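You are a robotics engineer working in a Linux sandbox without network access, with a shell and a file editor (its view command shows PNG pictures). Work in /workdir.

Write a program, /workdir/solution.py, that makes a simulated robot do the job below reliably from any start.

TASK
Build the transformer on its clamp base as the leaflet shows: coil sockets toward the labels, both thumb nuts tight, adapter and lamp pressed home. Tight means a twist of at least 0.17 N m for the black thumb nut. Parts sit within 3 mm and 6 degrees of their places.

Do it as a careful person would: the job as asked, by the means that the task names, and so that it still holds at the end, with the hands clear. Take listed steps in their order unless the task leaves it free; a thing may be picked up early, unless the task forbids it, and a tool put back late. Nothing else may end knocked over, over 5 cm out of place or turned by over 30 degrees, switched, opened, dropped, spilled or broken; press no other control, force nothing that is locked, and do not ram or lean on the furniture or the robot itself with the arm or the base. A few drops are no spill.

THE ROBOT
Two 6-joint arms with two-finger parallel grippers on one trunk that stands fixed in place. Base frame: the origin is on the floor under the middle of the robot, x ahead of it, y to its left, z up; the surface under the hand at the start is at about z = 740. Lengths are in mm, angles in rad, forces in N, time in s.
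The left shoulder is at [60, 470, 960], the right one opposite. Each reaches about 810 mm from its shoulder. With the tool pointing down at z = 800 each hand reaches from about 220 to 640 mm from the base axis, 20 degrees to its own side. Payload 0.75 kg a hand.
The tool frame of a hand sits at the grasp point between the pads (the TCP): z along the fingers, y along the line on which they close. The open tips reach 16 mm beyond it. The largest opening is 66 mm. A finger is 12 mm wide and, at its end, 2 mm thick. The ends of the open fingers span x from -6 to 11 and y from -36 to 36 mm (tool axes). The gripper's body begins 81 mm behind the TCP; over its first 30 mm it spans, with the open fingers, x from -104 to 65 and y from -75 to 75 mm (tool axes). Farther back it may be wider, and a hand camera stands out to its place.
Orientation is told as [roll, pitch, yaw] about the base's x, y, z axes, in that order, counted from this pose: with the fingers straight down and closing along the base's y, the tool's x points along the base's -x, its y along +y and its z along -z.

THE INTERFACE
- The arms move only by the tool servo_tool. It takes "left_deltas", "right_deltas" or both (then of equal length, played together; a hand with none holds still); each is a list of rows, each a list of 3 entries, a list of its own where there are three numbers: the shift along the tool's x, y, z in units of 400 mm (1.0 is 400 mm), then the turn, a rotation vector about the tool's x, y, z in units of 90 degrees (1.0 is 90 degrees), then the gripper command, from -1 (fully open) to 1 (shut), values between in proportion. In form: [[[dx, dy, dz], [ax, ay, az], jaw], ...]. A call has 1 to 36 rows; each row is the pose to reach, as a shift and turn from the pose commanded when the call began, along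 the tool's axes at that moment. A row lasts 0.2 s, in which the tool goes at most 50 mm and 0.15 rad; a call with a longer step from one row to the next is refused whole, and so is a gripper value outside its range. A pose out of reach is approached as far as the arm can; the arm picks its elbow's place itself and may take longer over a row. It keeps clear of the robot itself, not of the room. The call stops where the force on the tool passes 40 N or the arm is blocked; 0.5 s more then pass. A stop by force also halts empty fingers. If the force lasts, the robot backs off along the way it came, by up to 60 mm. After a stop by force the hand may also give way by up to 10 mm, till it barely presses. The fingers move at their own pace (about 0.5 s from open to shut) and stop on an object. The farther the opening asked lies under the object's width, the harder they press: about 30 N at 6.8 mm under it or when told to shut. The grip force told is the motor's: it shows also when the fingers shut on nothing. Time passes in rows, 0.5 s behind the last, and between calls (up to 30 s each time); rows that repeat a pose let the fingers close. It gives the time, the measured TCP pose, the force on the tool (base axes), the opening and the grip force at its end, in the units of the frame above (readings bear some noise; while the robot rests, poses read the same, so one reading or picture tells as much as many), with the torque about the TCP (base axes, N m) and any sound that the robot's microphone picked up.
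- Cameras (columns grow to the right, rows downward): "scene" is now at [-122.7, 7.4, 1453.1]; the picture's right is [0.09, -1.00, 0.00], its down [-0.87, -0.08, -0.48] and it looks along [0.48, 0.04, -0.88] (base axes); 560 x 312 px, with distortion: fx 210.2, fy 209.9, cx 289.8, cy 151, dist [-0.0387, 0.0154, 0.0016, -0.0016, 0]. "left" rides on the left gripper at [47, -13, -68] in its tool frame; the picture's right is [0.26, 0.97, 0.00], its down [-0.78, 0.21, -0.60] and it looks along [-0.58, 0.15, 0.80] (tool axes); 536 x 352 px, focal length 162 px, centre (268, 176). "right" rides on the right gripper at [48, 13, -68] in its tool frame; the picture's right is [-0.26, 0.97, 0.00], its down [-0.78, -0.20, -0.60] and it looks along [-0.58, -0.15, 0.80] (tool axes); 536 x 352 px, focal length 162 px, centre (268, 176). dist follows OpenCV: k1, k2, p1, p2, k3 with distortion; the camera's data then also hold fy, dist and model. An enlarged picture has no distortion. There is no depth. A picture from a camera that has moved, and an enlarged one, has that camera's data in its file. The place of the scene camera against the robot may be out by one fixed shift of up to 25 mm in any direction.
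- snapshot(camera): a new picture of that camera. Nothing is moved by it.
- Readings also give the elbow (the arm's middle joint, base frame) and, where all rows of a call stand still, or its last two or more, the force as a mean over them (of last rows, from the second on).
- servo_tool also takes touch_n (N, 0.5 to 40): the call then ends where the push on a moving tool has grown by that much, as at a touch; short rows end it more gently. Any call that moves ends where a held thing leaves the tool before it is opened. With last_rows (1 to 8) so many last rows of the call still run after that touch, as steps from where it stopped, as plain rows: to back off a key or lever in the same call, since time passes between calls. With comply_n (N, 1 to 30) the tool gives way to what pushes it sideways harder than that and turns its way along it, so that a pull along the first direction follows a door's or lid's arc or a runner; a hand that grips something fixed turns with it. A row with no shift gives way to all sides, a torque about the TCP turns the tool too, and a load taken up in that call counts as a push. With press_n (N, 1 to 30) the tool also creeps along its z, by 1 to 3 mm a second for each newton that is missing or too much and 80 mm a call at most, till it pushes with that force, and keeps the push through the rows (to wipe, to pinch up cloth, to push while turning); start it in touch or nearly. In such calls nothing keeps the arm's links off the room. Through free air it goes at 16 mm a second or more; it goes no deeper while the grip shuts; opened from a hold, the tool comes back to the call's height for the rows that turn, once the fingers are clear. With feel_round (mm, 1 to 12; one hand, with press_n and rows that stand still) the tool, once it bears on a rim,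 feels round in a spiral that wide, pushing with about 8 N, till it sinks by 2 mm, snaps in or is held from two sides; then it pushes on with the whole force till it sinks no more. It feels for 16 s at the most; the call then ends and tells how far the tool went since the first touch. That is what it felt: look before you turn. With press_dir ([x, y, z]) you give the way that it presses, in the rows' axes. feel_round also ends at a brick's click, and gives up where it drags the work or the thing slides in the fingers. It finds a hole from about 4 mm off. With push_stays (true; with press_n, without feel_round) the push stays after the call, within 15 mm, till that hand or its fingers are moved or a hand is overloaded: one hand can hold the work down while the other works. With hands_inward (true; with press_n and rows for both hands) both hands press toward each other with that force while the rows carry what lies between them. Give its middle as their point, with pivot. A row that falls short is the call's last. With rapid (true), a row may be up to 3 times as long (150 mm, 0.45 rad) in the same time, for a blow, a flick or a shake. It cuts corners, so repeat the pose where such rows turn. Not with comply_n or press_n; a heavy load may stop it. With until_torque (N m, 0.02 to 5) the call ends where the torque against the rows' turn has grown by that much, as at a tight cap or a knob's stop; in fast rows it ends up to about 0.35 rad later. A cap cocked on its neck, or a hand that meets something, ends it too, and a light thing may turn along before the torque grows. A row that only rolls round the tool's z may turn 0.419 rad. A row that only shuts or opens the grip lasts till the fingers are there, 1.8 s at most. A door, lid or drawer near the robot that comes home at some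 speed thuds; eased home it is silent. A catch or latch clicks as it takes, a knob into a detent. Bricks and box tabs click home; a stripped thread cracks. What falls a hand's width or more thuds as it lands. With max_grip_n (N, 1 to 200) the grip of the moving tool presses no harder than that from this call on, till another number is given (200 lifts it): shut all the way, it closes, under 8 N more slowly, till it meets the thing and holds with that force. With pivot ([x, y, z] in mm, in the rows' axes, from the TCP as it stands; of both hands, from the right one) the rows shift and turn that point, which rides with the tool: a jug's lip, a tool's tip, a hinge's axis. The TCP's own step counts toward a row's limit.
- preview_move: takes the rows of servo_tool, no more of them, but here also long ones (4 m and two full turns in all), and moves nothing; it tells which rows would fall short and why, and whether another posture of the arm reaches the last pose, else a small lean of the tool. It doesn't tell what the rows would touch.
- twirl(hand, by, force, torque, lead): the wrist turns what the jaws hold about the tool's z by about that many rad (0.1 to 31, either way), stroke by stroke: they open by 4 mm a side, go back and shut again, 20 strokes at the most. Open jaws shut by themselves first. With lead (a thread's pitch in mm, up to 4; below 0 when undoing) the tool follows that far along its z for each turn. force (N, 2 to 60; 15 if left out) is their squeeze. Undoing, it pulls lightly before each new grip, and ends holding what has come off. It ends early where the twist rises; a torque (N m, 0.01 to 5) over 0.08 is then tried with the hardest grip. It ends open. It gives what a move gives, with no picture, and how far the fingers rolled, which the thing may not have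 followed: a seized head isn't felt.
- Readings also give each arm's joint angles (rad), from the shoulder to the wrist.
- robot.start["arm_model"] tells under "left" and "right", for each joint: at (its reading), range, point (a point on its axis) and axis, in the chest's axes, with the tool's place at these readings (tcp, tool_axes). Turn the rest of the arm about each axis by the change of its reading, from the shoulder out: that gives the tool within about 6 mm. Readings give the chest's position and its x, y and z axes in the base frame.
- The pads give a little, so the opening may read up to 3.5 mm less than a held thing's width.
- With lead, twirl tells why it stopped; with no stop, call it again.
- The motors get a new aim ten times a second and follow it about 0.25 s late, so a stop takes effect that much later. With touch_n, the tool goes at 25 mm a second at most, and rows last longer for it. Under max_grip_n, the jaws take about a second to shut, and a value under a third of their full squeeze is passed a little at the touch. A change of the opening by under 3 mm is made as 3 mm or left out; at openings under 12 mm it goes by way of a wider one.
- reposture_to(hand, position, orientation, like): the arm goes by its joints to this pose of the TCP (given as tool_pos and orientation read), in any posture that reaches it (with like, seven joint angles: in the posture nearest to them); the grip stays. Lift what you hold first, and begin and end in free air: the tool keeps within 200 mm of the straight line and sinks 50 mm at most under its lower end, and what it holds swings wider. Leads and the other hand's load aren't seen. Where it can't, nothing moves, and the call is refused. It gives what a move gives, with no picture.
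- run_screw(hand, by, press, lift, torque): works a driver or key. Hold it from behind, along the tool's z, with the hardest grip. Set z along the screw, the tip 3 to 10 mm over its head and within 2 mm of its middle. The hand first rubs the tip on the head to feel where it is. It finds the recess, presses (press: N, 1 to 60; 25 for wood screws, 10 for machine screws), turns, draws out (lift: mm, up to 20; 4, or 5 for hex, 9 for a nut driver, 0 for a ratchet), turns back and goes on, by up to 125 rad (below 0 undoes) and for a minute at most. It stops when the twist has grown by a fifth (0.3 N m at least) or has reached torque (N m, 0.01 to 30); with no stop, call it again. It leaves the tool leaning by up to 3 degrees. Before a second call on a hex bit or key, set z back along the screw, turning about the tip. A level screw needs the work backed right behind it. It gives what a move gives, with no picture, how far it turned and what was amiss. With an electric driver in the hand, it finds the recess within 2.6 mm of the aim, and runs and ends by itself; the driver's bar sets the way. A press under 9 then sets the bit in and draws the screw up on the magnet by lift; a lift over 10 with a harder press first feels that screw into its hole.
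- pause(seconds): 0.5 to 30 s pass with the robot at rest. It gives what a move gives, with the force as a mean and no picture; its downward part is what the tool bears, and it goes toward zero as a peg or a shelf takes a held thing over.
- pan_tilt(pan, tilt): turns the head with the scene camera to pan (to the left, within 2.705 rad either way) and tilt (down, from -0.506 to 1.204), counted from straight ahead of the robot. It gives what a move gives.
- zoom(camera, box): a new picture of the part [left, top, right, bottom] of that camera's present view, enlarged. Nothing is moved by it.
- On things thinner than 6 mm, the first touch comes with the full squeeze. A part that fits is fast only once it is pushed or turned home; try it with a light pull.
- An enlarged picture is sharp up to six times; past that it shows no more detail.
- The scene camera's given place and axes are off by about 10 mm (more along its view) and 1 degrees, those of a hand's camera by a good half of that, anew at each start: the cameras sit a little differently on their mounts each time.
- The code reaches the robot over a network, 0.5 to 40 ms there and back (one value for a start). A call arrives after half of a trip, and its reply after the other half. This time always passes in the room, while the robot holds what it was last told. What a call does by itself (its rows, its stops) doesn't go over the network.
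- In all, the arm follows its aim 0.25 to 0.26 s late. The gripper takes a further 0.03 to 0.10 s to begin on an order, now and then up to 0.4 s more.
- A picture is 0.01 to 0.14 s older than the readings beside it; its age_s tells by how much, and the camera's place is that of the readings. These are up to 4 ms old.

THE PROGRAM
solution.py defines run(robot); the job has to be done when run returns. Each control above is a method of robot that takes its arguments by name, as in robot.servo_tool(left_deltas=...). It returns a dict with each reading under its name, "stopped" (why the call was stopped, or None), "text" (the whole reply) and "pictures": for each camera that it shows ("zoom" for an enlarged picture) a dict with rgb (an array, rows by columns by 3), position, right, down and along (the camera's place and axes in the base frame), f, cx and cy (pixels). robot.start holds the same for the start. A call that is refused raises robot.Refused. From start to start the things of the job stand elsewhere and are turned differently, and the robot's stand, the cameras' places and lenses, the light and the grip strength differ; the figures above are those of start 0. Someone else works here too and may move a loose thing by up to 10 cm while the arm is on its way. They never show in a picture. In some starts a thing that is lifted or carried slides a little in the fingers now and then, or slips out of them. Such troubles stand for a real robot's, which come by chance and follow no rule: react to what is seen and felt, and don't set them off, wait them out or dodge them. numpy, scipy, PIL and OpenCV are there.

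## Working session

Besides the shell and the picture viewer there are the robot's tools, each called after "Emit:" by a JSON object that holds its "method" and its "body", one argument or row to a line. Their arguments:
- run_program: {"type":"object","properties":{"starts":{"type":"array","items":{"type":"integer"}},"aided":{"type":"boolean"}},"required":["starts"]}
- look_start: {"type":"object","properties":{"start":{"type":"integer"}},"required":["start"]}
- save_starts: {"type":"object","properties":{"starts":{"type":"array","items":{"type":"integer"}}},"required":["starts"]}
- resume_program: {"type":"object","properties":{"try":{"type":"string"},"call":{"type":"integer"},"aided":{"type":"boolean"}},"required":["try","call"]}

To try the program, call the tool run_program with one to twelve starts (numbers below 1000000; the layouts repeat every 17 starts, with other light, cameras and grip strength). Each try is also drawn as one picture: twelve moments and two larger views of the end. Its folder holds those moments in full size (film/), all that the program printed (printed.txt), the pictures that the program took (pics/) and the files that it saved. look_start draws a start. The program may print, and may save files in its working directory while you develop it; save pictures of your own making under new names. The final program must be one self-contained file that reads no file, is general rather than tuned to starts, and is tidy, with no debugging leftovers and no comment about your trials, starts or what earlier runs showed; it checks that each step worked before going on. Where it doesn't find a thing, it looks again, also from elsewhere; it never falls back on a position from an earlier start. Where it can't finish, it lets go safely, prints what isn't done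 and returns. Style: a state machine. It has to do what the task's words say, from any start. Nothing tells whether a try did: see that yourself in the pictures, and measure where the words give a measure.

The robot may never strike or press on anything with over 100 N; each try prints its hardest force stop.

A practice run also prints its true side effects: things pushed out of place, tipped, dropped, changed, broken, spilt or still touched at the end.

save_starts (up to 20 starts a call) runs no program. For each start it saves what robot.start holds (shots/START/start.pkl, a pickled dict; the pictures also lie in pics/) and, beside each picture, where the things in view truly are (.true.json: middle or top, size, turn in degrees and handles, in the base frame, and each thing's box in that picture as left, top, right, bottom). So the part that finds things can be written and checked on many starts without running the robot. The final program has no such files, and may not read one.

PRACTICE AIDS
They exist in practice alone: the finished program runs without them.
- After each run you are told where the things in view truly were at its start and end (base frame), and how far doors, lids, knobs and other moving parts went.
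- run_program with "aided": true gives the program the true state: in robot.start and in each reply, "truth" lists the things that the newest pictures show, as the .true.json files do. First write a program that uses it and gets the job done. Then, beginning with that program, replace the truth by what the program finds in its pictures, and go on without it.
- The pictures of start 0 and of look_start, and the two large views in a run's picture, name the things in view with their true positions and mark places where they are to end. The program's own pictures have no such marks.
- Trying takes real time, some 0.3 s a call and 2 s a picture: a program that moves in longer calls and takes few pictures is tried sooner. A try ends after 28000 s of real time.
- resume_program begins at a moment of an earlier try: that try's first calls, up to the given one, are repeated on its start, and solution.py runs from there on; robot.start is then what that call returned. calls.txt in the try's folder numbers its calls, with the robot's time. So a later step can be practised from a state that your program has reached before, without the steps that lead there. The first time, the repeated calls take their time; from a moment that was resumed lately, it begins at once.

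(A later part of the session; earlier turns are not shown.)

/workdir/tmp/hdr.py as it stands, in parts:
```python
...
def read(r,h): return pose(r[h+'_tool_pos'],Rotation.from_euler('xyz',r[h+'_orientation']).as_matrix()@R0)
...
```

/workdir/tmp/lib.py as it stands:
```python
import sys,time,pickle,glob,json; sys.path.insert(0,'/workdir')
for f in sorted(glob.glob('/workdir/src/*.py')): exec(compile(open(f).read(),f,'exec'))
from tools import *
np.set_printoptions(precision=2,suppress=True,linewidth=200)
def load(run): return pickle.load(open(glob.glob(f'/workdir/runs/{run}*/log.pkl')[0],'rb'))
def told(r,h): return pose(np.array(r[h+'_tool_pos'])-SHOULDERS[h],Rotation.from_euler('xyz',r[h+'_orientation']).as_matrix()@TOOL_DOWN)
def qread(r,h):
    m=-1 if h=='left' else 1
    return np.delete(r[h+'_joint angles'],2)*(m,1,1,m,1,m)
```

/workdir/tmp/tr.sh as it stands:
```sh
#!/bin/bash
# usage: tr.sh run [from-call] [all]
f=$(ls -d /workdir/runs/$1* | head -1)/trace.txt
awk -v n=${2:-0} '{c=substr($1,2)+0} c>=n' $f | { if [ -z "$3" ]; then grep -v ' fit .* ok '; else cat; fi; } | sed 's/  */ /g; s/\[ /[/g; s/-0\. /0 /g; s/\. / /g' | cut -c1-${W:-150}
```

```bash
cd /workdir; W=170 tmp/tr.sh 028 260 | grep -v '==' | head -90
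```

```text
[267 330s] off [-10.2 -1.2 -34.3 -0.2 0.2 -0.6]
[269 332s] off [-3.9 -0.2 -16.2 0 0.1 -0.2]
[271 333s] off [1 0.7 0.1 -0.1 0.1 0 ]
[272 335s] width 22.9 24.4 30.1
[274 336s] in hand [1.3 0 0.2 0.1 0.1 0 ]
[281 347s] thumb nut left grasp [-2.8 1.6 11.9 -173.9 46.6 0 ] rest False
[289 361s] off [-0.2 0.9 -34.8 0 0 -0.7]
[291 362s] off [-0.1 0.3 -16.2 0.1 0.1 -0.2]
[293 364s] off [0.2 -0.2 0 0.1 0.2 -0.2]
[294 365s] width 22.8 24.4 29.7
[296 367s] in hand [0.2 0.2 0.6 0.4 0.4 0 ]
[299 370s] fit s thumb nut NO n0 s0.00 v0.00 m0 [0 0 0 0 0 0.]
[299 370s] off seat [-1 0.8 29 -0.1 0.1 0 ] sd [0.61 0.6 0.55] F [2.4, -1.7, 4.8]
[302 372s] fit s thumb nut NO n0 s0.00 v0.00 m0 [0 0 0 0 0 0.]
[302 372s] off seat [0.1 0.1 23.3 -0.2 0.1 0.3] sd [0.6 0.6 0.5] F [2.4, -1.7, 4.1]
[305 373s] fit s thumb nut NO n0 s0.00 v0.00 m0 [0 0 0 0 0 0.]
[305 373s] off seat [-0.2 -0.5 18.9 -0.4 -0.2 -0.3] sd [0.6 0.6 0.49] F [0.8, -0.1, 3.8]
[308 374s] fit s thumb nut NO n0 s0.00 v0.00 m0 [0 0 0 0 0 0.]
[308 374s] off seat [0.4 0.1 15.6 -0.1 0 0.2] sd [0.6 0.61 0.49] F [2.3, -0.9, 3.7]
[311 376s] fit s thumb nut NO n0 s0.00 v0.00 m0 [0 0 0 0 0 0.]
[311 376s] off seat [-0.6 -0.3 9.2 0 0.1 0.1] sd [0.59 0.61 0.49] F [2.7, -1.9, 4.0]
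[311 376s] ([([445.0, 152.0, 881.0], 25.0, 1)], [445.0, 70.0, 813.0], -90.0)
[314 378s] fit s thumb nut NO n0 s0.00 v0.00 m0 [0 0 0 0 0 0.]
[314 378s] off seat [-0.6 -0.3 4 0 0.5 -0.1] sd [0.58 0.6 0.49] F [-1.2, 1.5, 6.7]
[314 378s] ([([445.0, 152.0, 877.0], 25.0, 0)], [445.0, 70.0, 813.0], -90.0)
[316 380s] lean 0.0 [-0.67 0.58 1.29 0 1.27 -2 ]
[318 382s] off [0 -0.3 -21.3 -0.2 -0.2 0 ] nut [-82.1 0 125.7] ([([445.0, 152.0, 877.0], 25.0, 0)], [445.0, 70.0, 813.0], -90.0)
[320 384s] off [-0.3 0.1 -0.7 0 -0.2 -0.1] nut [-82.1 -0.1 125.6] ([([445.0, 152.0, 877.0], 25.0, 0)], [445.0, 70.0, 813.0], -90.0)
[321 385s] grip 24.1 12.2 [0.27, 0.24, -0.01] [6.7, -6.0, 9.6]
[322 386s] rolled 24.1 11.5 [0.0, -0.02, 0.02] [-2.4, 0.0, 4.3]
[323 388s] rolled 24.1 11.8 [-0.26, -0.15, 0.06] [-5.3, 3.6, 1.6]
[324 388s] off [0.8 0.6 0.4] ([([445.0, 152.0, 876.0], 156.0, 0)], [445.0, 70.0, 813.0], -90.0)
[327 393s] back [-0.07, 0.08, 0.05]
[328 393s] off [-0.5 0.5 1.7 -0.1 0.2 0.5] nut [-82.1 -0.1 125.6] ([([445.0, 152.0, 876.0], 155.0, 0)], [445.0, 70.0, 813.0], -90.0)
[330 394s] off [0.3 0 -1.2 -0.1 0.1 0.1] nut [-82.2 -0.1 125 ] ([([445.0, 152.0, 876.0], 155.0, 0)], [445.0, 70.0, 813.0], -90.0)
[331 395s] grip 23.8 8.8 [-0.03, 0.0, 0.02] [3.5, -2.1, -1.3]
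[332 397s] rolled 23.7 8.1 [-0.18, -0.08, 0.02] [5.3, -3.1, -0.8]
[333 398s] rolled 23.6 8.1 [0.18, 0.28, 0.08] [5.4, -4.2, -0.2]
[334 398s] off [0 -0.2 -2.1] ([([445.0, 152.0, 875.0], -76.0, 0)], [445.0, 70.0, 813.0], -90.0)
[337 403s] back [-0.07, -0.22, -0.07]
[338 403s] off [2.2 -0.3 -4.9 0.2 0.1 0.5] nut [-82.2 0 124.5] ([([445.0, 152.0, 875.0], -77.0, 0)], [445.0, 70.0, 813.0], -90.0)
[340 404s] off [-1 -0.8 0.6 0.1 -0.1 -0.2] nut [-82.2 0 124.5] ([([445.0, 152.0, 875.0], -77.0, 0)], [445.0, 70.0, 813.0], -90.0)
[342 405s] off [-0.5 0.6 0.2 -0.1 -0.1 -0.1] nut [-82.2 0 124.5] ([([445.0, 152.0, 875.0], -77.0, 0)], [445.0, 70.0, 813.0], -90.0)
[343 406s] grip 23.2 4.8 [-0.19, -0.19, 0.05] [1.2, 0.1, -1.6]
[344 408s] rolled 23.1 4.8 [-0.18, -0.32, 0.01] [-1.1, 2.0, -2.9]
[345 409s] rolled 22.9 4.3 [0.04, 0.07, 0.1] [5.0, -3.0, 0.1]
[346 409s] off [0.4 0.2 -1.8] ([([445.0, 152.0, 875.0], 51.0, 0)], [445.0, 70.0, 813.0], -90.0)
[349 414s] back [-0.23, -0.14, 0.06]
[350 414s] off [2 -1.3 -4.5 0.3 0.3 0.7] nut [-82.2 0 123.9] ([([445.0, 152.0, 875.0], 51.0, 0)], [445.0, 70.0, 813.0], -90.0)
[352 415s] off [-1.1 0 0.2 0 -0.1 0 ] nut [-82.3 0 123.9] ([([445.0, 152.0, 875.0], 51.0, 0)], [445.0, 70.0, 813.0], -90.0)
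[354 416s] off [0.3 0.2 0.8 0 -0.1 0 ] nut [-82.3 0 123.9] ([([445.0, 152.0, 875.0], 51.0, 0)], [445.0, 70.0, 813.0], -90.0)
[355 418s] grip 22.8 6.9 [-0.25, -0.22, -0.02] [-7.7, 7.9, 0.0]
[356 419s] rolled 22.8 6.0 [-0.15, -0.23, 0.05] [-10.3, 8.0, 0.6]
[357 421s] rolled 22.8 6.2 [-0.11, -0.12, 0.03] [-8.8, 7.7, 0.3]
[358 421s] off [0.5 0 1.1] ([([445.0, 152.0, 874.0], -176.0, 0)], [445.0, 70.0, 813.0], -90.0)
[361 426s] back [0.19, 0.26, 0.0]
[362 426s] off [0.8 0 0.7 -0.2 0 0.9] nut [-82.3 0 123.5] ([([445.0, 152.0, 874.0], -176.0, 0)], [445.0, 70.0, 813.0], -90.0)
[363 427s] grip 22.8 8.1 [0.03, 0.23, 0.02] [-0.5, 0.7, 3.5]
[364 429s] rolled 22.8 7.6 [0.27, 0.25, 0.01] [3.2, -1.5, 6.5]
[365 430s] rolled 22.8 7.6 [0.31, 0.16, -0.02] [0.2, 2.8, 0.9]
[366 430s] off [0.1 -0.6 1.1] ([([445.0, 152.0, 873.0], -41.0, 0)], [445.0, 70.0, 813.0], -90.0)
[369 434s] back [0.03, 0.05, -0.04]
[370 434s] off [1.6 0.2 0.8 -0.4 0.1 0.3] nut [-82.3 0 123 ] ([([445.0, 152.0, 873.0], -41.0, 0)], [445.0, 70.0, 813.0], -90.0)
[372 436s] off [-0.3 0.4 0 0 -0.3 -0.1] nut [-82.3 0 122.7] ([([445.0, 152.0, 873.0], -41.0, 0)], [445.0, 70.0, 813.0], -90.0)
[373 436s] grip 22.9 8.2 [0.32, 0.17, 0.01] [11.2, -10.9, 0.5]
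[374 438s] rolled 22.8 7.2 [0.22, 0.17, 0.02] [13.8, -12.9, -0.7]
[375 440s] rolled 22.8 7.1 [-0.05, -0.09, 0.08] [7.6, -8.7, 0.1]
[376 440s] off [0.9 0.6 0.2] ([([445.0, 152.0, 873.0], 94.0, 0)], [445.0, 70.0, 813.0], -90.0)
[379 444s] back [-0.19, -0.25, -0.02]
[380 444s] off [-2 0.6 -1.7 0.1 0 0.9] nut [-82.3 0 122.1] ([([445.0, 152.0, 873.0], 94.0, 0)], [445.0, 70.0, 813.0], -90.0)
[382 445s] off [1 -0.9 -0.5 0.3 0 -0.1] nut [-82.3 0 121.9] ([([445.0, 152.0, 873.0], 94.0, 0)], [445.0, 70.0, 813.0], -90.0)
[384 446s] off [0.6 0.2 0 0 0 0 ] nut [-82.3 0 122 ] ([([445.0, 152.0, 873.0], 94.0, 0)], [445.0, 70.0, 813.0], -90.0)
[385 447s] grip 22.9 8.3 [-0.14, -0.21, -0.01] [-0.2, -1.5, 4.5]
[386 449s] rolled 22.8 7.8 [0.12, -0.06, -0.01] [2.6, -2.0, 4.7]
[387 450s] rolled 22.8 7.5 [0.15, 0.35, 0.1] [6.0, -4.7, 4.5]
[388 450s] off [0.6 0.1 0.7] ([([445.0, 152.0, 872.0], -131.0, 0)], [445.0, 70.0, 813.0], -90.0)
[391 456s] back [0.14, 0.17, 0.02]
[393 458s] grip 22.6 29.7 [-0.14, -0.25, -0.03] [-4.3, 2.1, 2.0]
[394 459s] rolled -0.393 22.6 [0.0, -0.1, 0.09] [-0.1, -0.2, 4.6] left joints allow a turn about the tool's z of: [3.316, -2.618]
[395 460s] rolled -0.288 22.6 [-0.01, -0.09, 0.06] [1.6, -0.8, 5.8] left joints allow a turn about the tool's z of: [3.316, -2.618]
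[396 460s] ([([445.0, 152.0, 872.0], -143.0, 0)], [445.0, 70.0, 813.0], -90.0)
[397 461s] rolled -0.185 22.6 [-0.12, -0.25, 0.07] [-3.6, 2.2, 4.1] left joints allow a turn about the tool's z of: [3.142, -2.793]
[398 462s] rolled -0.085 22.6 [0.05, -0.04, 0.08] [-2.7, 1.7, 4.0] left joints allow a turn about the tool's z of: [3.142, -2.967]
[399 463s] rolled 0.015 22.5 [-0.04, -0.23, 0.09] [-3.1, 3.4, 2.5] left joints allow a turn about the tool's z of: [2.967, -2.967]
[400 463s] ([([445.0, 152.0, 872.0], -160.0, 0)], [445.0, 70.0, 813.0], -90.0)
[401 465s] rolled 0.115 22.5 [-0.01, 0.0, 0.09] [1.0, -1.1, 4.6] left joints allow a turn about the tool's z of: [2.793, -3.142]
[402 466s] rolled 0.215 22.3 [-0.18, -0.14, 0.07] [-3.3, 2.9, 2.4] left joints allow a turn about the tool's z of: [2.793, -3.142]
[403 467s] rolled 0.315 22.3 [0.02, -0.04, 0.12] [-1.4, 1.6, 2.5] left joints allow a turn about the tool's z of: [2.618, -3.316]
[404 467s] ([([445.0, 152.0, 872.0], -175.0, 0)], [445.0, 70.0, 813.0], -90.0)
[407 470s] grip 22.6 29.9 [-0.26, -0.28, -0.05] [-8.3, 6.9, -0.6]
```

```bash
cd /workdir && W=170 tmp/tr.sh 028 407 | grep -v '==' | grep -v "NO n0" | sed 's/[a-z]* joints allow.*//; s/, \[44[56].0, [67][0-9].0, 813.0\], -90.0//; s/\.0,/,/g' | awk '/rolled -?[01]\.[0-9]* 2/ || /\(\[\(/ && !/off/ || /lean/ || /off seat/ || /^\[[0-9]* [0-9]*s\] -?[0-9]+ / || /grasp/ || /SETB/ || /grip/ || /seated/' | cut -c1-120 | tail -95
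```

```text
[407 470s] grip 22.6 29.9 [-0.26, -0.28, -0.05] [-8.3, 6.9, -0.6]
[408 471s] rolled -0.397 22.6 [-0.13, -0.24, 0.04] [-4.4, 4, 2.1] 
[409 473s] rolled -0.297 22.6 [-0.2, -0.18, 0.08] [-3.2, 3.4, 2.9] 
[410 473s] ([([445, 153, 872.0], 172, 0)])
[411 474s] rolled -0.197 22.6 [-0.15, -0.25, 0.07] [-3.6, 2.8, 3.2] 
[412 475s] rolled -0.096 22.6 [-0.07, -0.21, 0.08] [-2.4, 2.3, 3.4] 
[413 476s] rolled 0.002 22.5 [-0.13, -0.25, 0.07] [-6.5, 6.7, 0.7] 
[414 476s] ([([445, 153, 872.0], 156, 0)])
[415 477s] rolled 0.102 22.5 [0.14, -0.09, 0.05] [-3, 2.2, 3.0] 
[416 478s] rolled 0.2 22.3 [-0.2, -0.28, 0.01] [-6.8, 4.8, 0.3] 
[417 479s] rolled 0.297 22.3 [-0.14, -0.21, 0.05] [-5.4, 4.9, 1.3] 
[418 479s] ([([445, 153, 872.0], 140, 0)])
[423 485s] seated [0.2 0.1 0.1 0.1 0.3 0.1]
[423 485s] thumb nut right grasp [4.5 0 11.4 0 -172.5 0 ] rest False
[441 508s] off seat [-1.5 0.8 28.6 -0.2 0 0.4] sd [0.66 0.66 0.6 ] F [-6.8, -7.9, 0.9]
[444 510s] off seat [0.5 0 23.8 0 0.3 -0.1] sd [0.63 0.63 0.55] F [20.5, 21.8, 2.0]
[447 511s] off seat [-1.3 1.3 20.2 0.2 0.5 0 ] sd [0.63 0.62 0.53] F [-14.6, -15.9, -1.9]
[450 512s] off seat [0.8 -1.2 14.9 -0.2 0 0 ] sd [0.61 0.62 0.53] F [20.2, 22.4, 0.7]
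[453 514s] off seat [0.6 0 7.7 0 -0.1 0.1] sd [0.59 0.61 0.52] F [4, 5.8, 5.5]
[453 514s] ([([445, 153, 872.0], 140, 0), ([445, -12, 880.0], -21, 1)])
[456 516s] off seat [0 0.1 4.3 -0.2 -0.3 0.1] sd [0.58 0.62 0.52] F [4.6, 6.1, 10.5]
[456 516s] ([([445, 153, 872.0], 140, 0), ([445, -11, 877.0], -21, 0)])
[458 518s] lean 6.0 [0.88 0.95 0.62 0 1.47 -2 ]
[464 532s] grip 24.8 14.7 [0.17, -0.2, 0.02] [4.1, 5.4, -0.1]
[478 544s] grip 23.4 7.0 [-0.31, 0.18, -0.05] [19.3, 23.4, 1.9]
[490 555s] grip 23.2 5.7 [0.2, -0.19, 0.04] [-15.9, -18.3, -0.4]
[502 566s] grip 23.2 7.9 [0.29, -0.14, 0.03] [-2.1, -1.5, -3.5]
[512 576s] grip 23.2 6.1 [-0.31, 0.27, -0.06] [11.4, 12.6, 7.4]
[527 590s] grip 23.2 6.3 [-0.16, 0.11, 0.03] [15.3, 19.4, 0.5]
[539 600s] grip 23.2 6.3 [-0.34, 0.18, 0.02] [12.7, 16.1, -0.1]
[554 614s] grip 23.2 6.8 [-0.28, 0.3, 0.0] [1.5, 4.5, 5.6]
[562 623s] grip 22.8 29.8 [0.16, -0.02, 0.0] [-5.1, -5.1, 1.2]
[563 624s] rolled -0.401 22.3 [0.12, -0.13, 0.06] [-13.7, -15.6, -1.1] 
[564 626s] rolled -0.301 22.3 [-0.23, 0.38, 0.03] [7, 8, 5.9] 
[565 626s] ([([445, 151, 872.0], 140, 0), ([444, -13, 872.0], -49, 0)])
[566 627s] rolled -0.204 22.2 [0.25, -0.36, 0.09] [-18.5, -20.3, 1.4] 
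[567 628s] rolled -0.104 22.2 [0.06, -0.08, 0.05] [1, 1.3, 5.3] 
[568 629s] rolled -0.006 22.2 [-0.04, -0.25, 0.05] [-6.9, -8, 0.1] 
[569 629s] ([([445, 151, 872.0], 140, 0), ([444, -13, 872.0], -65, 0)])
[570 630s] rolled 0.094 22.2 [0.03, -0.37, 0.03] [-6.7, -5.9, -0.6] 
[571 631s] rolled 0.189 22.2 [-0.01, -0.24, 0.07] [-7.2, -7.7, -0.7] 
[572 632s] rolled 0.287 22.2 [-0.14, -0.26, 0.06] [-6.7, -5.9, 0.2] 
[573 632s] ([([445, 151, 872.0], 140, 0), ([444, -13, 872.0], -81, 0)])
[576 635s] grip 22.2 30.1 [-0.04, 0.12, 0.03] [5.5, 8.2, 6.3]
[577 637s] rolled -0.399 22.2 [-0.21, 0.17, 0.05] [7.4, 11.3, 6.3] 
[578 638s] rolled -0.306 22.2 [-0.35, 0.16, 0.06] [7.6, 10.8, 6.7] 
[579 638s] ([([445, 151, 872.0], 140, 0), ([444, -13, 871.0], -92, 0)])
[580 639s] rolled -0.211 22.2 [-0.26, 0.05, 0.05] [-2.1, -1.1, 1.4] 
[581 640s] rolled -0.111 22.2 [-0.05, 0.08, 0.05] [7.2, 9.8, 6.8] 
[582 641s] rolled -0.011 22.2 [-0.17, 0.17, 0.07] [-2.5, -1.6, 0.4] 
[583 641s] ([([445, 151, 872.0], 140, 0), ([444, -13, 871.0], -108, 0)])
[584 642s] rolled 0.084 22.2 [-0.44, 0.1, 0.05] [8.5, 10.7, 6.0] 
[585 643s] rolled 0.179 22.2 [-0.42, 0.02, 0.03] [7.8, 11.2, 6.0] 
[586 644s] rolled 0.279 22.2 [-0.45, -0.02, 0.11] [8.1, 10.3, 6.8] 
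[587 644s] ([([445, 151, 872.0], 140, 0), ([444, -13, 871.0], -125, 0)])
[592 648s] seated [0 0 -0.7 -0.2 0.4 0 ]
[592 648s] adapter right grasp [0 13.7 -1.4 74.8 -74.8 65.6] rest [364.7 0.2 757.5 52.4 -90.7 -90.7]
[613 675s] adapter left grasp [0 11.2 8.1 85.5 85.5 -57.1] rest False
[633 709s] off seat [-0.6 1.1 32.5 -1 -0.5 0.6] sd [0.3 0.41 0.25] F [-0.7, 4.9, 3.8]
[636 710s] off seat [-0.9 -0.2 22.7 1.6 0.4 0.8] sd [0.24 0.39 0.24] F [1.1, -1.1, 4.3]
[639 712s] off seat [1.5 -0.4 21.2 -0.7 0.3 -0.1] sd [0.23 0.37 0.24] F [1.8, -8.9, -7.7]
[642 713s] off seat [-1.7 -0.3 16.4 -1.4 0.1 -0.3] sd [0.22 0.37 0.24] F [-0.4, 2, 4.7]
[645 715s] off seat [0.3 -0.9 11.4 -0.2 -0.1 -0.1] sd [0.22 0.39 0.24] F [-6.8, 10.6, 7.6]
[645 715s] 10 
[648 716s] off seat [0.2 -1 9.2 0.2 -0.4 0.2] sd [0.21 0.39 0.24] F [-7.2, 10.1, 10.2]
[648 716s] 5 
[651 718s] off seat [0.3 -1.3 4.9 0.9 -0.3 -0.3] sd [0.21 0.38 0.23] F [-7.7, 9.8, 10.9]
[651 718s] 0 
[654 719s] off seat [0.3 -0.9 3.5 0.5 -0.4 0.1] sd [0.21 0.38 0.23] F [-13.5, 13, 13.9]
[654 719s] -4 
[657 721s] off seat [0.5 -0.5 2.7 0.3 -0.4 0.2] sd [0.21 0.37 0.23] F [-13.4, 17.6, 19.0]
[657 721s] -8 
[660 722s] off seat [0.7 0.1 -0.9 0.9 -0.1 0 ] sd [0.21 0.54 0.29] F [-13.2, 15.2, 18.2]
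[660 722s] -12 
[663 726s] seated [0.7 0.3 0 0.6 -0.3 -0.5]
[663 726s] lamp left grasp [0 10.2 2.2 90.7 -90.7 52.4] rest False
[681 752s] off seat [-2.1 -1.8 32.6 0.9 -0.2 0.2] sd [0.4 0.35 0.49] F [-0.3, -0.1, 3.7]
[684 753s] off seat [0.4 0.2 23.9 -0.1 0 0.1] sd [0.3 0.29 0.41] F [-2.4, 3.8, 3.4]
[687 754s] off seat [-0.4 -0.1 19.8 0 -0.2 0.1] sd [0.26 0.27 0.38] F [0.7, -2.9, 3.9]
[690 755s] off seat [0.3 0.1 16.5 0.1 -0.3 -0.1] sd [0.24 0.26 0.33] F [-3.6, 10.6, 4.9]
[693 757s] off seat [0.1 0.2 12 -0.1 0.1 -0.1] sd [0.22 0.25 0.32] F [-2, 9.6, 5.4]
[693 757s] 10 
[696 759s] off seat [0.4 0.5 10.2 0.4 -0.4 0 ] sd [0.22 0.25 0.32] F [-3.1, 9.7, 7.8]
[696 759s] 5 
[699 760s] off seat [0.4 0.5 6.4 0.6 -0.4 0 ] sd [0.21 0.24 0.31] F [-5.6, 11.4, 9.4]
[699 760s] 0 
[702 762s] off seat [0.5 0.5 6.1 0.7 -0.7 0 ] sd [0.21 0.24 0.31] F [-10, 15, 15.0]
[702 762s] -4 
[705 763s] off seat [0.7 0.5 6 0.6 -0.6 0.2] sd [0.21 0.24 0.31] F [-12.7, 18.6, 17.8]
[705 763s] -8 
[708 765s] off seat [0.8 0.8 5.9 0.1 -0.5 0.2] sd [0.21 0.24 0.3 ] F [-14.4, 19, 20.4]
[708 765s] -12 
[711 768s] seated [1.2 0.6 1.6 0 1.5 0.4]
```

```bash
cd /workdir && python - <<'E'
exec(open('tmp/lib.py').read())
import collections
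for run in ('021','023','026','028'):
    L=load(run); keys=collections.Counter()
    for i,(n,k,r,t) in enumerate(L):
        for key in r:
            if not key.startswith(('left_','right_','chest','head','clock','pictures','text','truth','stopped','arm_model')): keys[key]+=1; 
            if 'sound' in key or 'heard' in key: print(run,i,key,r[key])
    print(run,keys)
L=load('028'); print(L[660-223-2][2]['text'][-700:])
E
rm -f tmp/a.png; cd runs/028_start0/fits; ls 06[3-9]*.jpg 07*.jpg | tr '\n' ' ';  python ../../../tools.py /workdir/tmp/a.png 3 0.55 0659_left.jpg 0660_scene.jpg 0663_left.jpg 0707_left.jpg 0708_scene.jpg 0711_left.jpg
```

```text
021 Counter({"left joints allow a turn about the tool's z of": 49, "right joints allow a turn about the tool's z of": 36, '1.00 times; it has an f, cx and cy of its own': 7, '1.83 times; it has an f, cx and cy of its own': 3, '5.37 times; it has an f, cx and cy of its own': 2, '5.43 times; it has an f, cx and cy of its own': 2, '5.36 times; it has an f, cx and cy of its own': 2, '3.63 times; it has an f, cx and cy of its own': 2, '1.50 times; it has an f, cx and cy of its own': 2, '2.30 times; it has an f, cx and cy of its own': 2, '1.85 times; it has an f, cx and cy of its own': 2, '2.31 times; it has an f, cx and cy of its own': 2, 'taken': 1, '5.39 times; it has an f, cx and cy of its own': 1, '5.38 times; it has an f, cx and cy of its own': 1, '5.44 times; it has an f, cx and cy of its own': 1, '3.54 times; it has an f, cx and cy of its own': 1, '1.67 times; it has an f, cx and cy of its own': 1, '2.47 times; it has an f, cx and cy of its own': 1, '2.46 times; it has an f, cx and cy of its own': 1, '3.10 times; it has an f, cx and cy of its own': 1, '4.01 times; it has an f, cx and cy of its own': 1, '3.45 times; it has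 an f, cx and cy of its own': 1, '2.97 times; it has an f, cx and cy of its own': 1, '2.55 times; it has an f, cx and cy of its own': 1, '2.53 times; it has an f, cx and cy of its own': 1, '1.28 times; it has an f, cx and cy of its own': 1, '1.18 times; it has an f, cx and cy of its own': 1, '1.15 times; it has an f, cx and cy of its own': 1, '1.12 times; it has an f, cx and cy of its own': 1, '1.02 times; it has an f, cx and cy of its own': 1, '1.36 times; it has an f, cx and cy of its own': 1, '4.21 times; it has an f, cx and cy of its own': 1, '3.70 times; it has an f, cx and cy of its own': 1, '3.17 times; it has an f, cx and cy of its own': 1, '2.71 times; it has an f, cx and cy of its own': 1, '2.69 times; it has an f, cx and cy of its own': 1, '1.80 times; it has an f, cx and cy of its own': 1, '1.79 times; it has an f, cx and cy of its own': 1, '1.76 times; it has an f, cx and cy of its own': 1, '1.71 times; it has an f, cx and cy of its own': 1, '1.38 times; it has an f, cx and cy of its own': 1, '1.17 times; it has an f, cx and cy of its own': 1, '3.21 times; it has an f, cx and cy of its own': 1, '2.85 times; it has an f, cx and cy of its own': 1, '2.51 times; it has an f, cx and cy of its own': 1, '2.52 times; it has an f, cx and cy of its own': 1, '3.33 times; it has an f, cx and cy of its own': 1, '4.07 times; it has an f, cx and cy of its own': 1, '1.68 times; it has an f, cx and cy of its own': 1, '3.58 times; it has an f, cx and cy of its own': 1, '3.12 times; it has an f, cx and cy of its own': 1, '2.66 times; it has an f, cx and cy of its own': 1, '2.64 times; it has an f, cx and cy of its own': 1, '2.45 times; it has an f, cx and cy of its own': 1, '2.37 times; it has an f, cx and cy of its own': 1, '2.21 times; it has an f, cx and cy of its own': 1,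 '1.63 times; it has an f, cx and cy of its own': 1, '1.01 times; it has an f, cx and cy of its own': 1, '2.44 times; it has an f, cx and cy of its own': 1, '2.11 times; it has an f, cx and cy of its own': 1, '1.86 times; it has an f, cx and cy of its own': 1, '1.64 times; it has an f, cx and cy of its own': 1})
023 Counter({"left joints allow a turn about the tool's z of": 70, "right joints allow a turn about the tool's z of": 46, '1.00 times; it has an f, cx and cy of its own': 7, '5.37 times; it has an f, cx and cy of its own': 5, '5.36 times; it has an f, cx and cy of its own': 5, '1.61 times; it has an f, cx and cy of its own': 5, '1.79 times; it has an f, cx and cy of its own': 5, '1.63 times; it has an f, cx and cy of its own': 5, '1.86 times; it has an f, cx and cy of its own': 3, '5.34 times; it has an f, cx and cy of its own': 3, '5.43 times; it has an f, cx and cy of its own': 2, '5.42 times; it has an f, cx and cy of its own': 2, '5.35 times; it has an f, cx and cy of its own': 2, '1.83 times; it has an f, cx and cy of its own': 2, '1.50 times; it has an f, cx and cy of its own': 2, '2.66 times; it has an f, cx and cy of its own': 2, '2.49 times; it has an f, cx and cy of its own': 2, '1.68 times; it has an f, cx and cy of its own': 2, '1.56 times; it has an f, cx and cy of its own': 2, '5.38 times; it has an f, cx and cy of its own': 2, '5.41 times; it has an f, cx and cy of its own': 2, '5.44 times; it has an f, cx and cy of its own': 2, '2.31 times; it has an f, cx and cy of its own': 2, '1.78 times; it has an f, cx and cy of its own': 2, '2.39 times; it has an f, cx and cy of its own': 2, '1.64 times; it has an f, cx and cy of its own': 2, '1.36 times; it has an f, cx and cy of its own': 2, 'taken': 1, '5.39 times; it has an f, cx and cy of its own': 1, '5.45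 times; it has an f, cx and cy of its own': 1, '3.46 times; it has an f, cx and cy of its own': 1, '1.67 times; it has an f, cx and cy of its own': 1, '2.47 times; it has an f, cx and cy of its own': 1, '3.62 times; it has an f, cx and cy of its own': 1, '2.46 times; it has an f, cx and cy of its own': 1, '3.14 times; it has an f, cx and cy of its own': 1, '4.05 times; it has an f, cx and cy of its own': 1, '2.29 times; it has an f, cx and cy of its own': 1, '3.49 times; it has an f, cx and cy of its own': 1, '3.00 times; it has an f, cx and cy of its own': 1, '2.58 times; it has an f, cx and cy of its own': 1, '2.56 times; it has an f, cx and cy of its own': 1, '1.34 times; it has an f, cx and cy of its own': 1, '1.21 times; it has an f, cx and cy of its own': 1, '1.20 times; it has an f, cx and cy of its own': 1, '1.16 times; it has an f, cx and cy of its own': 1, '1.10 times; it has an f, cx and cy of its own': 1, '1.41 times; it has an f, cx and cy of its own': 1, '3.11 times; it has an f, cx and cy of its own': 1, '1.85 times; it has an f, cx and cy of its own': 1, '2.89 times; it has an f, cx and cy of its own': 1, '2.93 times; it has an f, cx and cy of its own': 1, '3.56 times; it has an f, cx and cy of its own': 1, '3.23 times; it has an f, cx and cy of its own': 1, '2.85 times; it has an f, cx and cy of its own': 1, '2.53 times; it has an f, cx and cy of its own': 1, '2.52 times; it has an f, cx and cy of its own': 1, '1.38 times; it has an f, cx and cy of its own': 1, '3.74 times; it has an f, cx and cy of its own': 1, '3.36 times; it has an f, cx and cy of its own': 1, '2.99 times; it has an f, cx and cy of its own': 1, '2.65 times; it has an f, cx and cy of its own': 1, '2.74 times; it has an f, cx and cy of its own': 1, '2.00 times; it has an f, cx and cy of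 its own': 1, '1.66 times; it has an f, cx and cy of its own': 1, '1.12 times; it has an f, cx and cy of its own': 1, '2.12 times; it has an f, cx and cy of its own': 1, '1.65 times; it has an f, cx and cy of its own': 1, '1.37 times; it has an f, cx and cy of its own': 1, '2.26 times; it has an f, cx and cy of its own': 1, '1.45 times; it has an f, cx and cy of its own': 1})
026 Counter({"left joints allow a turn about the tool's z of": 52, "right joints allow a turn about the tool's z of": 22, '6.00 times; it has an f, cx and cy of its own': 14, '5.36 times; it has an f, cx and cy of its own': 10, '5.37 times; it has an f, cx and cy of its own': 9, '5.34 times; it has an f, cx and cy of its own': 9, '5.42 times; it has an f, cx and cy of its own': 7, '5.44 times; it has an f, cx and cy of its own': 7, '5.41 times; it has an f, cx and cy of its own': 7, '5.35 times; it has an f, cx and cy of its own': 7, '5.38 times; it has an f, cx and cy of its own': 5, '1.35 times; it has an f, cx and cy of its own': 4, '5.95 times; it has an f, cx and cy of its own': 4, '1.36 times; it has an f, cx and cy of its own': 3, 'fingers rolled': 3, 'strokes': 3, '1.68 times; it has an f, cx and cy of its own': 2, '1.50 times; it has an f, cx and cy of its own': 2, '5.39 times; it has an f, cx and cy of its own': 2, '1.37 times; it has an f, cx and cy of its own': 1, '2.26 times; it has an f, cx and cy of its own': 1, '1.56 times; it has an f, cx and cy of its own': 1, '1.45 times; it has an f, cx and cy of its own': 1, '1.30 times; it has an f, cx and cy of its own': 1, '1.57 times; it has an f, cx and cy of its own': 1, '2.41 times; it has an f, cx and cy of its own': 1, '2.42 times; it has an f, cx and cy of its own': 1, '5.55 times; it has an f, cx and cy of its own': 1, '5.52 times; it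 has an f, cx and cy of its own': 1, '1.00 times; it has an f, cx and cy of its own': 1, '2.20 times; it has an f, cx and cy of its own': 1, '5.80 times; it has an f, cx and cy of its own': 1, '5.21 times; it has an f, cx and cy of its own': 1, '5.20 times; it has an f, cx and cy of its own': 1, '1.67 times; it has an f, cx and cy of its own': 1, '1.63 times; it has an f, cx and cy of its own': 1, '1.60 times; it has an f, cx and cy of its own': 1, '1.58 times; it has an f, cx and cy of its own': 1, '1.54 times; it has an f, cx and cy of its own': 1, '1.51 times; it has an f, cx and cy of its own': 1, '1.80 times; it has an f, cx and cy of its own': 1})
028 435 heard snap
028 Counter({"left joints allow a turn about the tool's z of": 155, "right joints allow a turn about the tool's z of": 138, '5.96 times; it has an f, cx and cy of its own': 24, '5.97 times; it has an f, cx and cy of its own': 14, '1.75 times; it has an f, cx and cy of its own': 9, '1.73 times; it has an f, cx and cy of its own': 9, '1.74 times; it has an f, cx and cy of its own': 8, '1.35 times; it has an f, cx and cy of its own': 7, '1.48 times; it has an f, cx and cy of its own': 6, '1.81 times; it has an f, cx and cy of its own': 6, '1.72 times; it has an f, cx and cy of its own': 6, '1.77 times; it has an f, cx and cy of its own': 5, '1.96 times; it has an f, cx and cy of its own': 3, '1.00 times; it has an f, cx and cy of its own': 3, '1.76 times; it has an f, cx and cy of its own': 3, '1.71 times; it has an f, cx and cy of its own': 3, '2.13 times; it has an f, cx and cy of its own': 3, '1.94 times; it has an f, cx and cy of its own': 3, '2.03 times; it has an f, cx and cy of its own': 3, '2.19 times; it has an f, cx and cy of its own': 3, '1.68 times; it has an f, cx and cy of its own': 2, '2.77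 times; it has an f, cx and cy of its own': 2, '2.26 times; it has an f, cx and cy of its own': 2, '1.95 times; it has an f, cx and cy of its own': 2, '1.47 times; it has an f, cx and cy of its own': 2, '1.79 times; it has an f, cx and cy of its own': 2, '2.45 times; it has an f, cx and cy of its own': 2, '1.98 times; it has an f, cx and cy of its own': 2, '1.69 times; it has an f, cx and cy of its own': 2, '1.53 times; it has an f, cx and cy of its own': 2, '1.37 times; it has an f, cx and cy of its own': 1, '1.57 times; it has an f, cx and cy of its own': 1, '1.45 times; it has an f, cx and cy of its own': 1, '1.28 times; it has an f, cx and cy of its own': 1, '1.54 times; it has an f, cx and cy of its own': 1, '3.67 times; it has an f, cx and cy of its own': 1, '2.12 times; it has an f, cx and cy of its own': 1, '3.20 times; it has an f, cx and cy of its own': 1, '2.42 times; it has an f, cx and cy of its own': 1, '2.43 times; it has an f, cx and cy of its own': 1, '3.29 times; it has an f, cx and cy of its own': 1, '3.64 times; it has an f, cx and cy of its own': 1, '3.12 times; it has an f, cx and cy of its own': 1, '2.64 times; it has an f, cx and cy of its own': 1, '1.51 times; it has an f, cx and cy of its own': 1, '1.52 times; it has an f, cx and cy of its own': 1, '1.50 times; it has an f, cx and cy of its own': 1, '1.78 times; it has an f, cx and cy of its own': 1, '1.61 times; it has an f, cx and cy of its own': 1, '1.60 times; it has an f, cx and cy of its own': 1, '3.88 times; it has an f, cx and cy of its own': 1, '3.37 times; it has an f, cx and cy of its own': 1, '2.85 times; it has an f, cx and cy of its own': 1, '2.07 times; it has an f, cx and cy of its own': 1, '1.80 times; it has an f, cx and cy of its own': 1, '2.04 times; it has an f, cx and cy of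 its own': 1, '1.67 times; it has an f, cx and cy of its own': 1, '1.70 times; it has an f, cx and cy of its own': 1, '3.72 times; it has an f, cx and cy of its own': 1, '2.14 times; it has an f, cx and cy of its own': 1, '3.26 times; it has an f, cx and cy of its own': 1, '2.82 times; it has an f, cx and cy of its own': 1, '2.50 times; it has an f, cx and cy of its own': 1, '2.49 times; it has an f, cx and cy of its own': 1, '3.40 times; it has an f, cx and cy of its own': 1, '3.79 times; it has an f, cx and cy of its own': 1, '3.23 times; it has an f, cx and cy of its own': 1, '2.70 times; it has an f, cx and cy of its own': 1, '2.34 times; it has an f, cx and cy of its own': 1, '2.35 times; it has an f, cx and cy of its own': 1, '1.58 times; it has an f, cx and cy of its own': 1, '1.59 times; it has an f, cx and cy of its own': 1, '1.66 times; it has an f, cx and cy of its own': 1, '1.88 times; it has an f, cx and cy of its own': 1, '2.09 times; it has an f, cx and cy of its own': 1, '2.15 times; it has an f, cx and cy of its own': 1, '2.18 times; it has an f, cx and cy of its own': 1, 'heard': 1, '2.36 times; it has an f, cx and cy of its own': 1, '3.16 times; it has an f, cx and cy of its own': 1, '2.39 times; it has an f, cx and cy of its own': 1, '2.68 times; it has an f, cx and cy of its own': 1, '2.54 times; it has an f, cx and cy of its own': 1, '2.47 times; it has an f, cx and cy of its own': 1, '2.41 times; it has an f, cx and cy of its own': 1, '2.32 times; it has an f, cx and cy of its own': 1, '2.27 times; it has an f, cx and cy of its own': 1, '2.20 times; it has an f, cx and cy of its own': 1, '1.38 times; it has an f, cx and cy of its own': 1})
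21, 0.35, 0.16]
left_gripper_width: 32.9
left_finger_force: 29.6
left_joint angles: [1.187, 0.726, 0.0, 1.878, -1.745, 1.082, 2.578]
left_elbow: [151.0, 244.1, 1144.8]
right_tool_pos: [281.2, -480.4, 1075.5]
right_orientation: [-0.012, 0.001, -0.061]
right_ft_force: [1.6, 0.4, 0.1]
right_wrist_torque: [-0.01, -0.03, -0.06]
right_gripper_width: 39.9
right_finger_force: 0.3
right_joint angles: [-0.035, -0.45, 0.0, 1.958, -0.012, 1.637, 0.024]
right_elbow: [-16.9, -467.0, 1256.0]
left joints allow a turn about the tool's z of: [5.585, -0.349]
chest position: [-0.4, 0.2, 960.1]
chest axes: [[1.0, 0.0, 0.0005], [0.0, 1.0, -0.0001], [-0.0005, 0.0001, 1.0]]
head pan, tilt: [0.002, 0.85]
heard: snap
0632_left.jpg 0633_scene.jpg 0635_left.jpg 0636_scene.jpg 0638_left.jpg 0639_scene.jpg 0641_left.jpg 0642_scene.jpg 0644_left.jpg 0645_scene.jpg 0647_left.jpg 0648_scene.jpg 0650_left.jpg 0651_scene.jpg 0653_left.jpg 0654_scene.jpg 0656_left.jpg 0657_scene.jpg 0659_left.jpg 0660_scene.jpg 0663_left.jpg 0667_left.jpg 0670_left.jpg 0671_left.jpg 0673_left.jpg 0675_left.jpg 0678_left.jpg 0680_left.jpg 0681_scene.jpg 0683_left.jpg 0684_scene.jpg 0686_left.jpg 0687_scene.jpg 0689_left.jpg 0690_scene.jpg 0692_left.jpg 0693_scene.jpg 0695_left.jpg 0696_scene.jpg 0698_left.jpg 0699_scene.jpg 0701_left.jpg 0702_scene.jpg 0704_left.jpg 0705_scene.jpg 0707_left.jpg 0708_scene.jpg 0711_left.jpg 
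```

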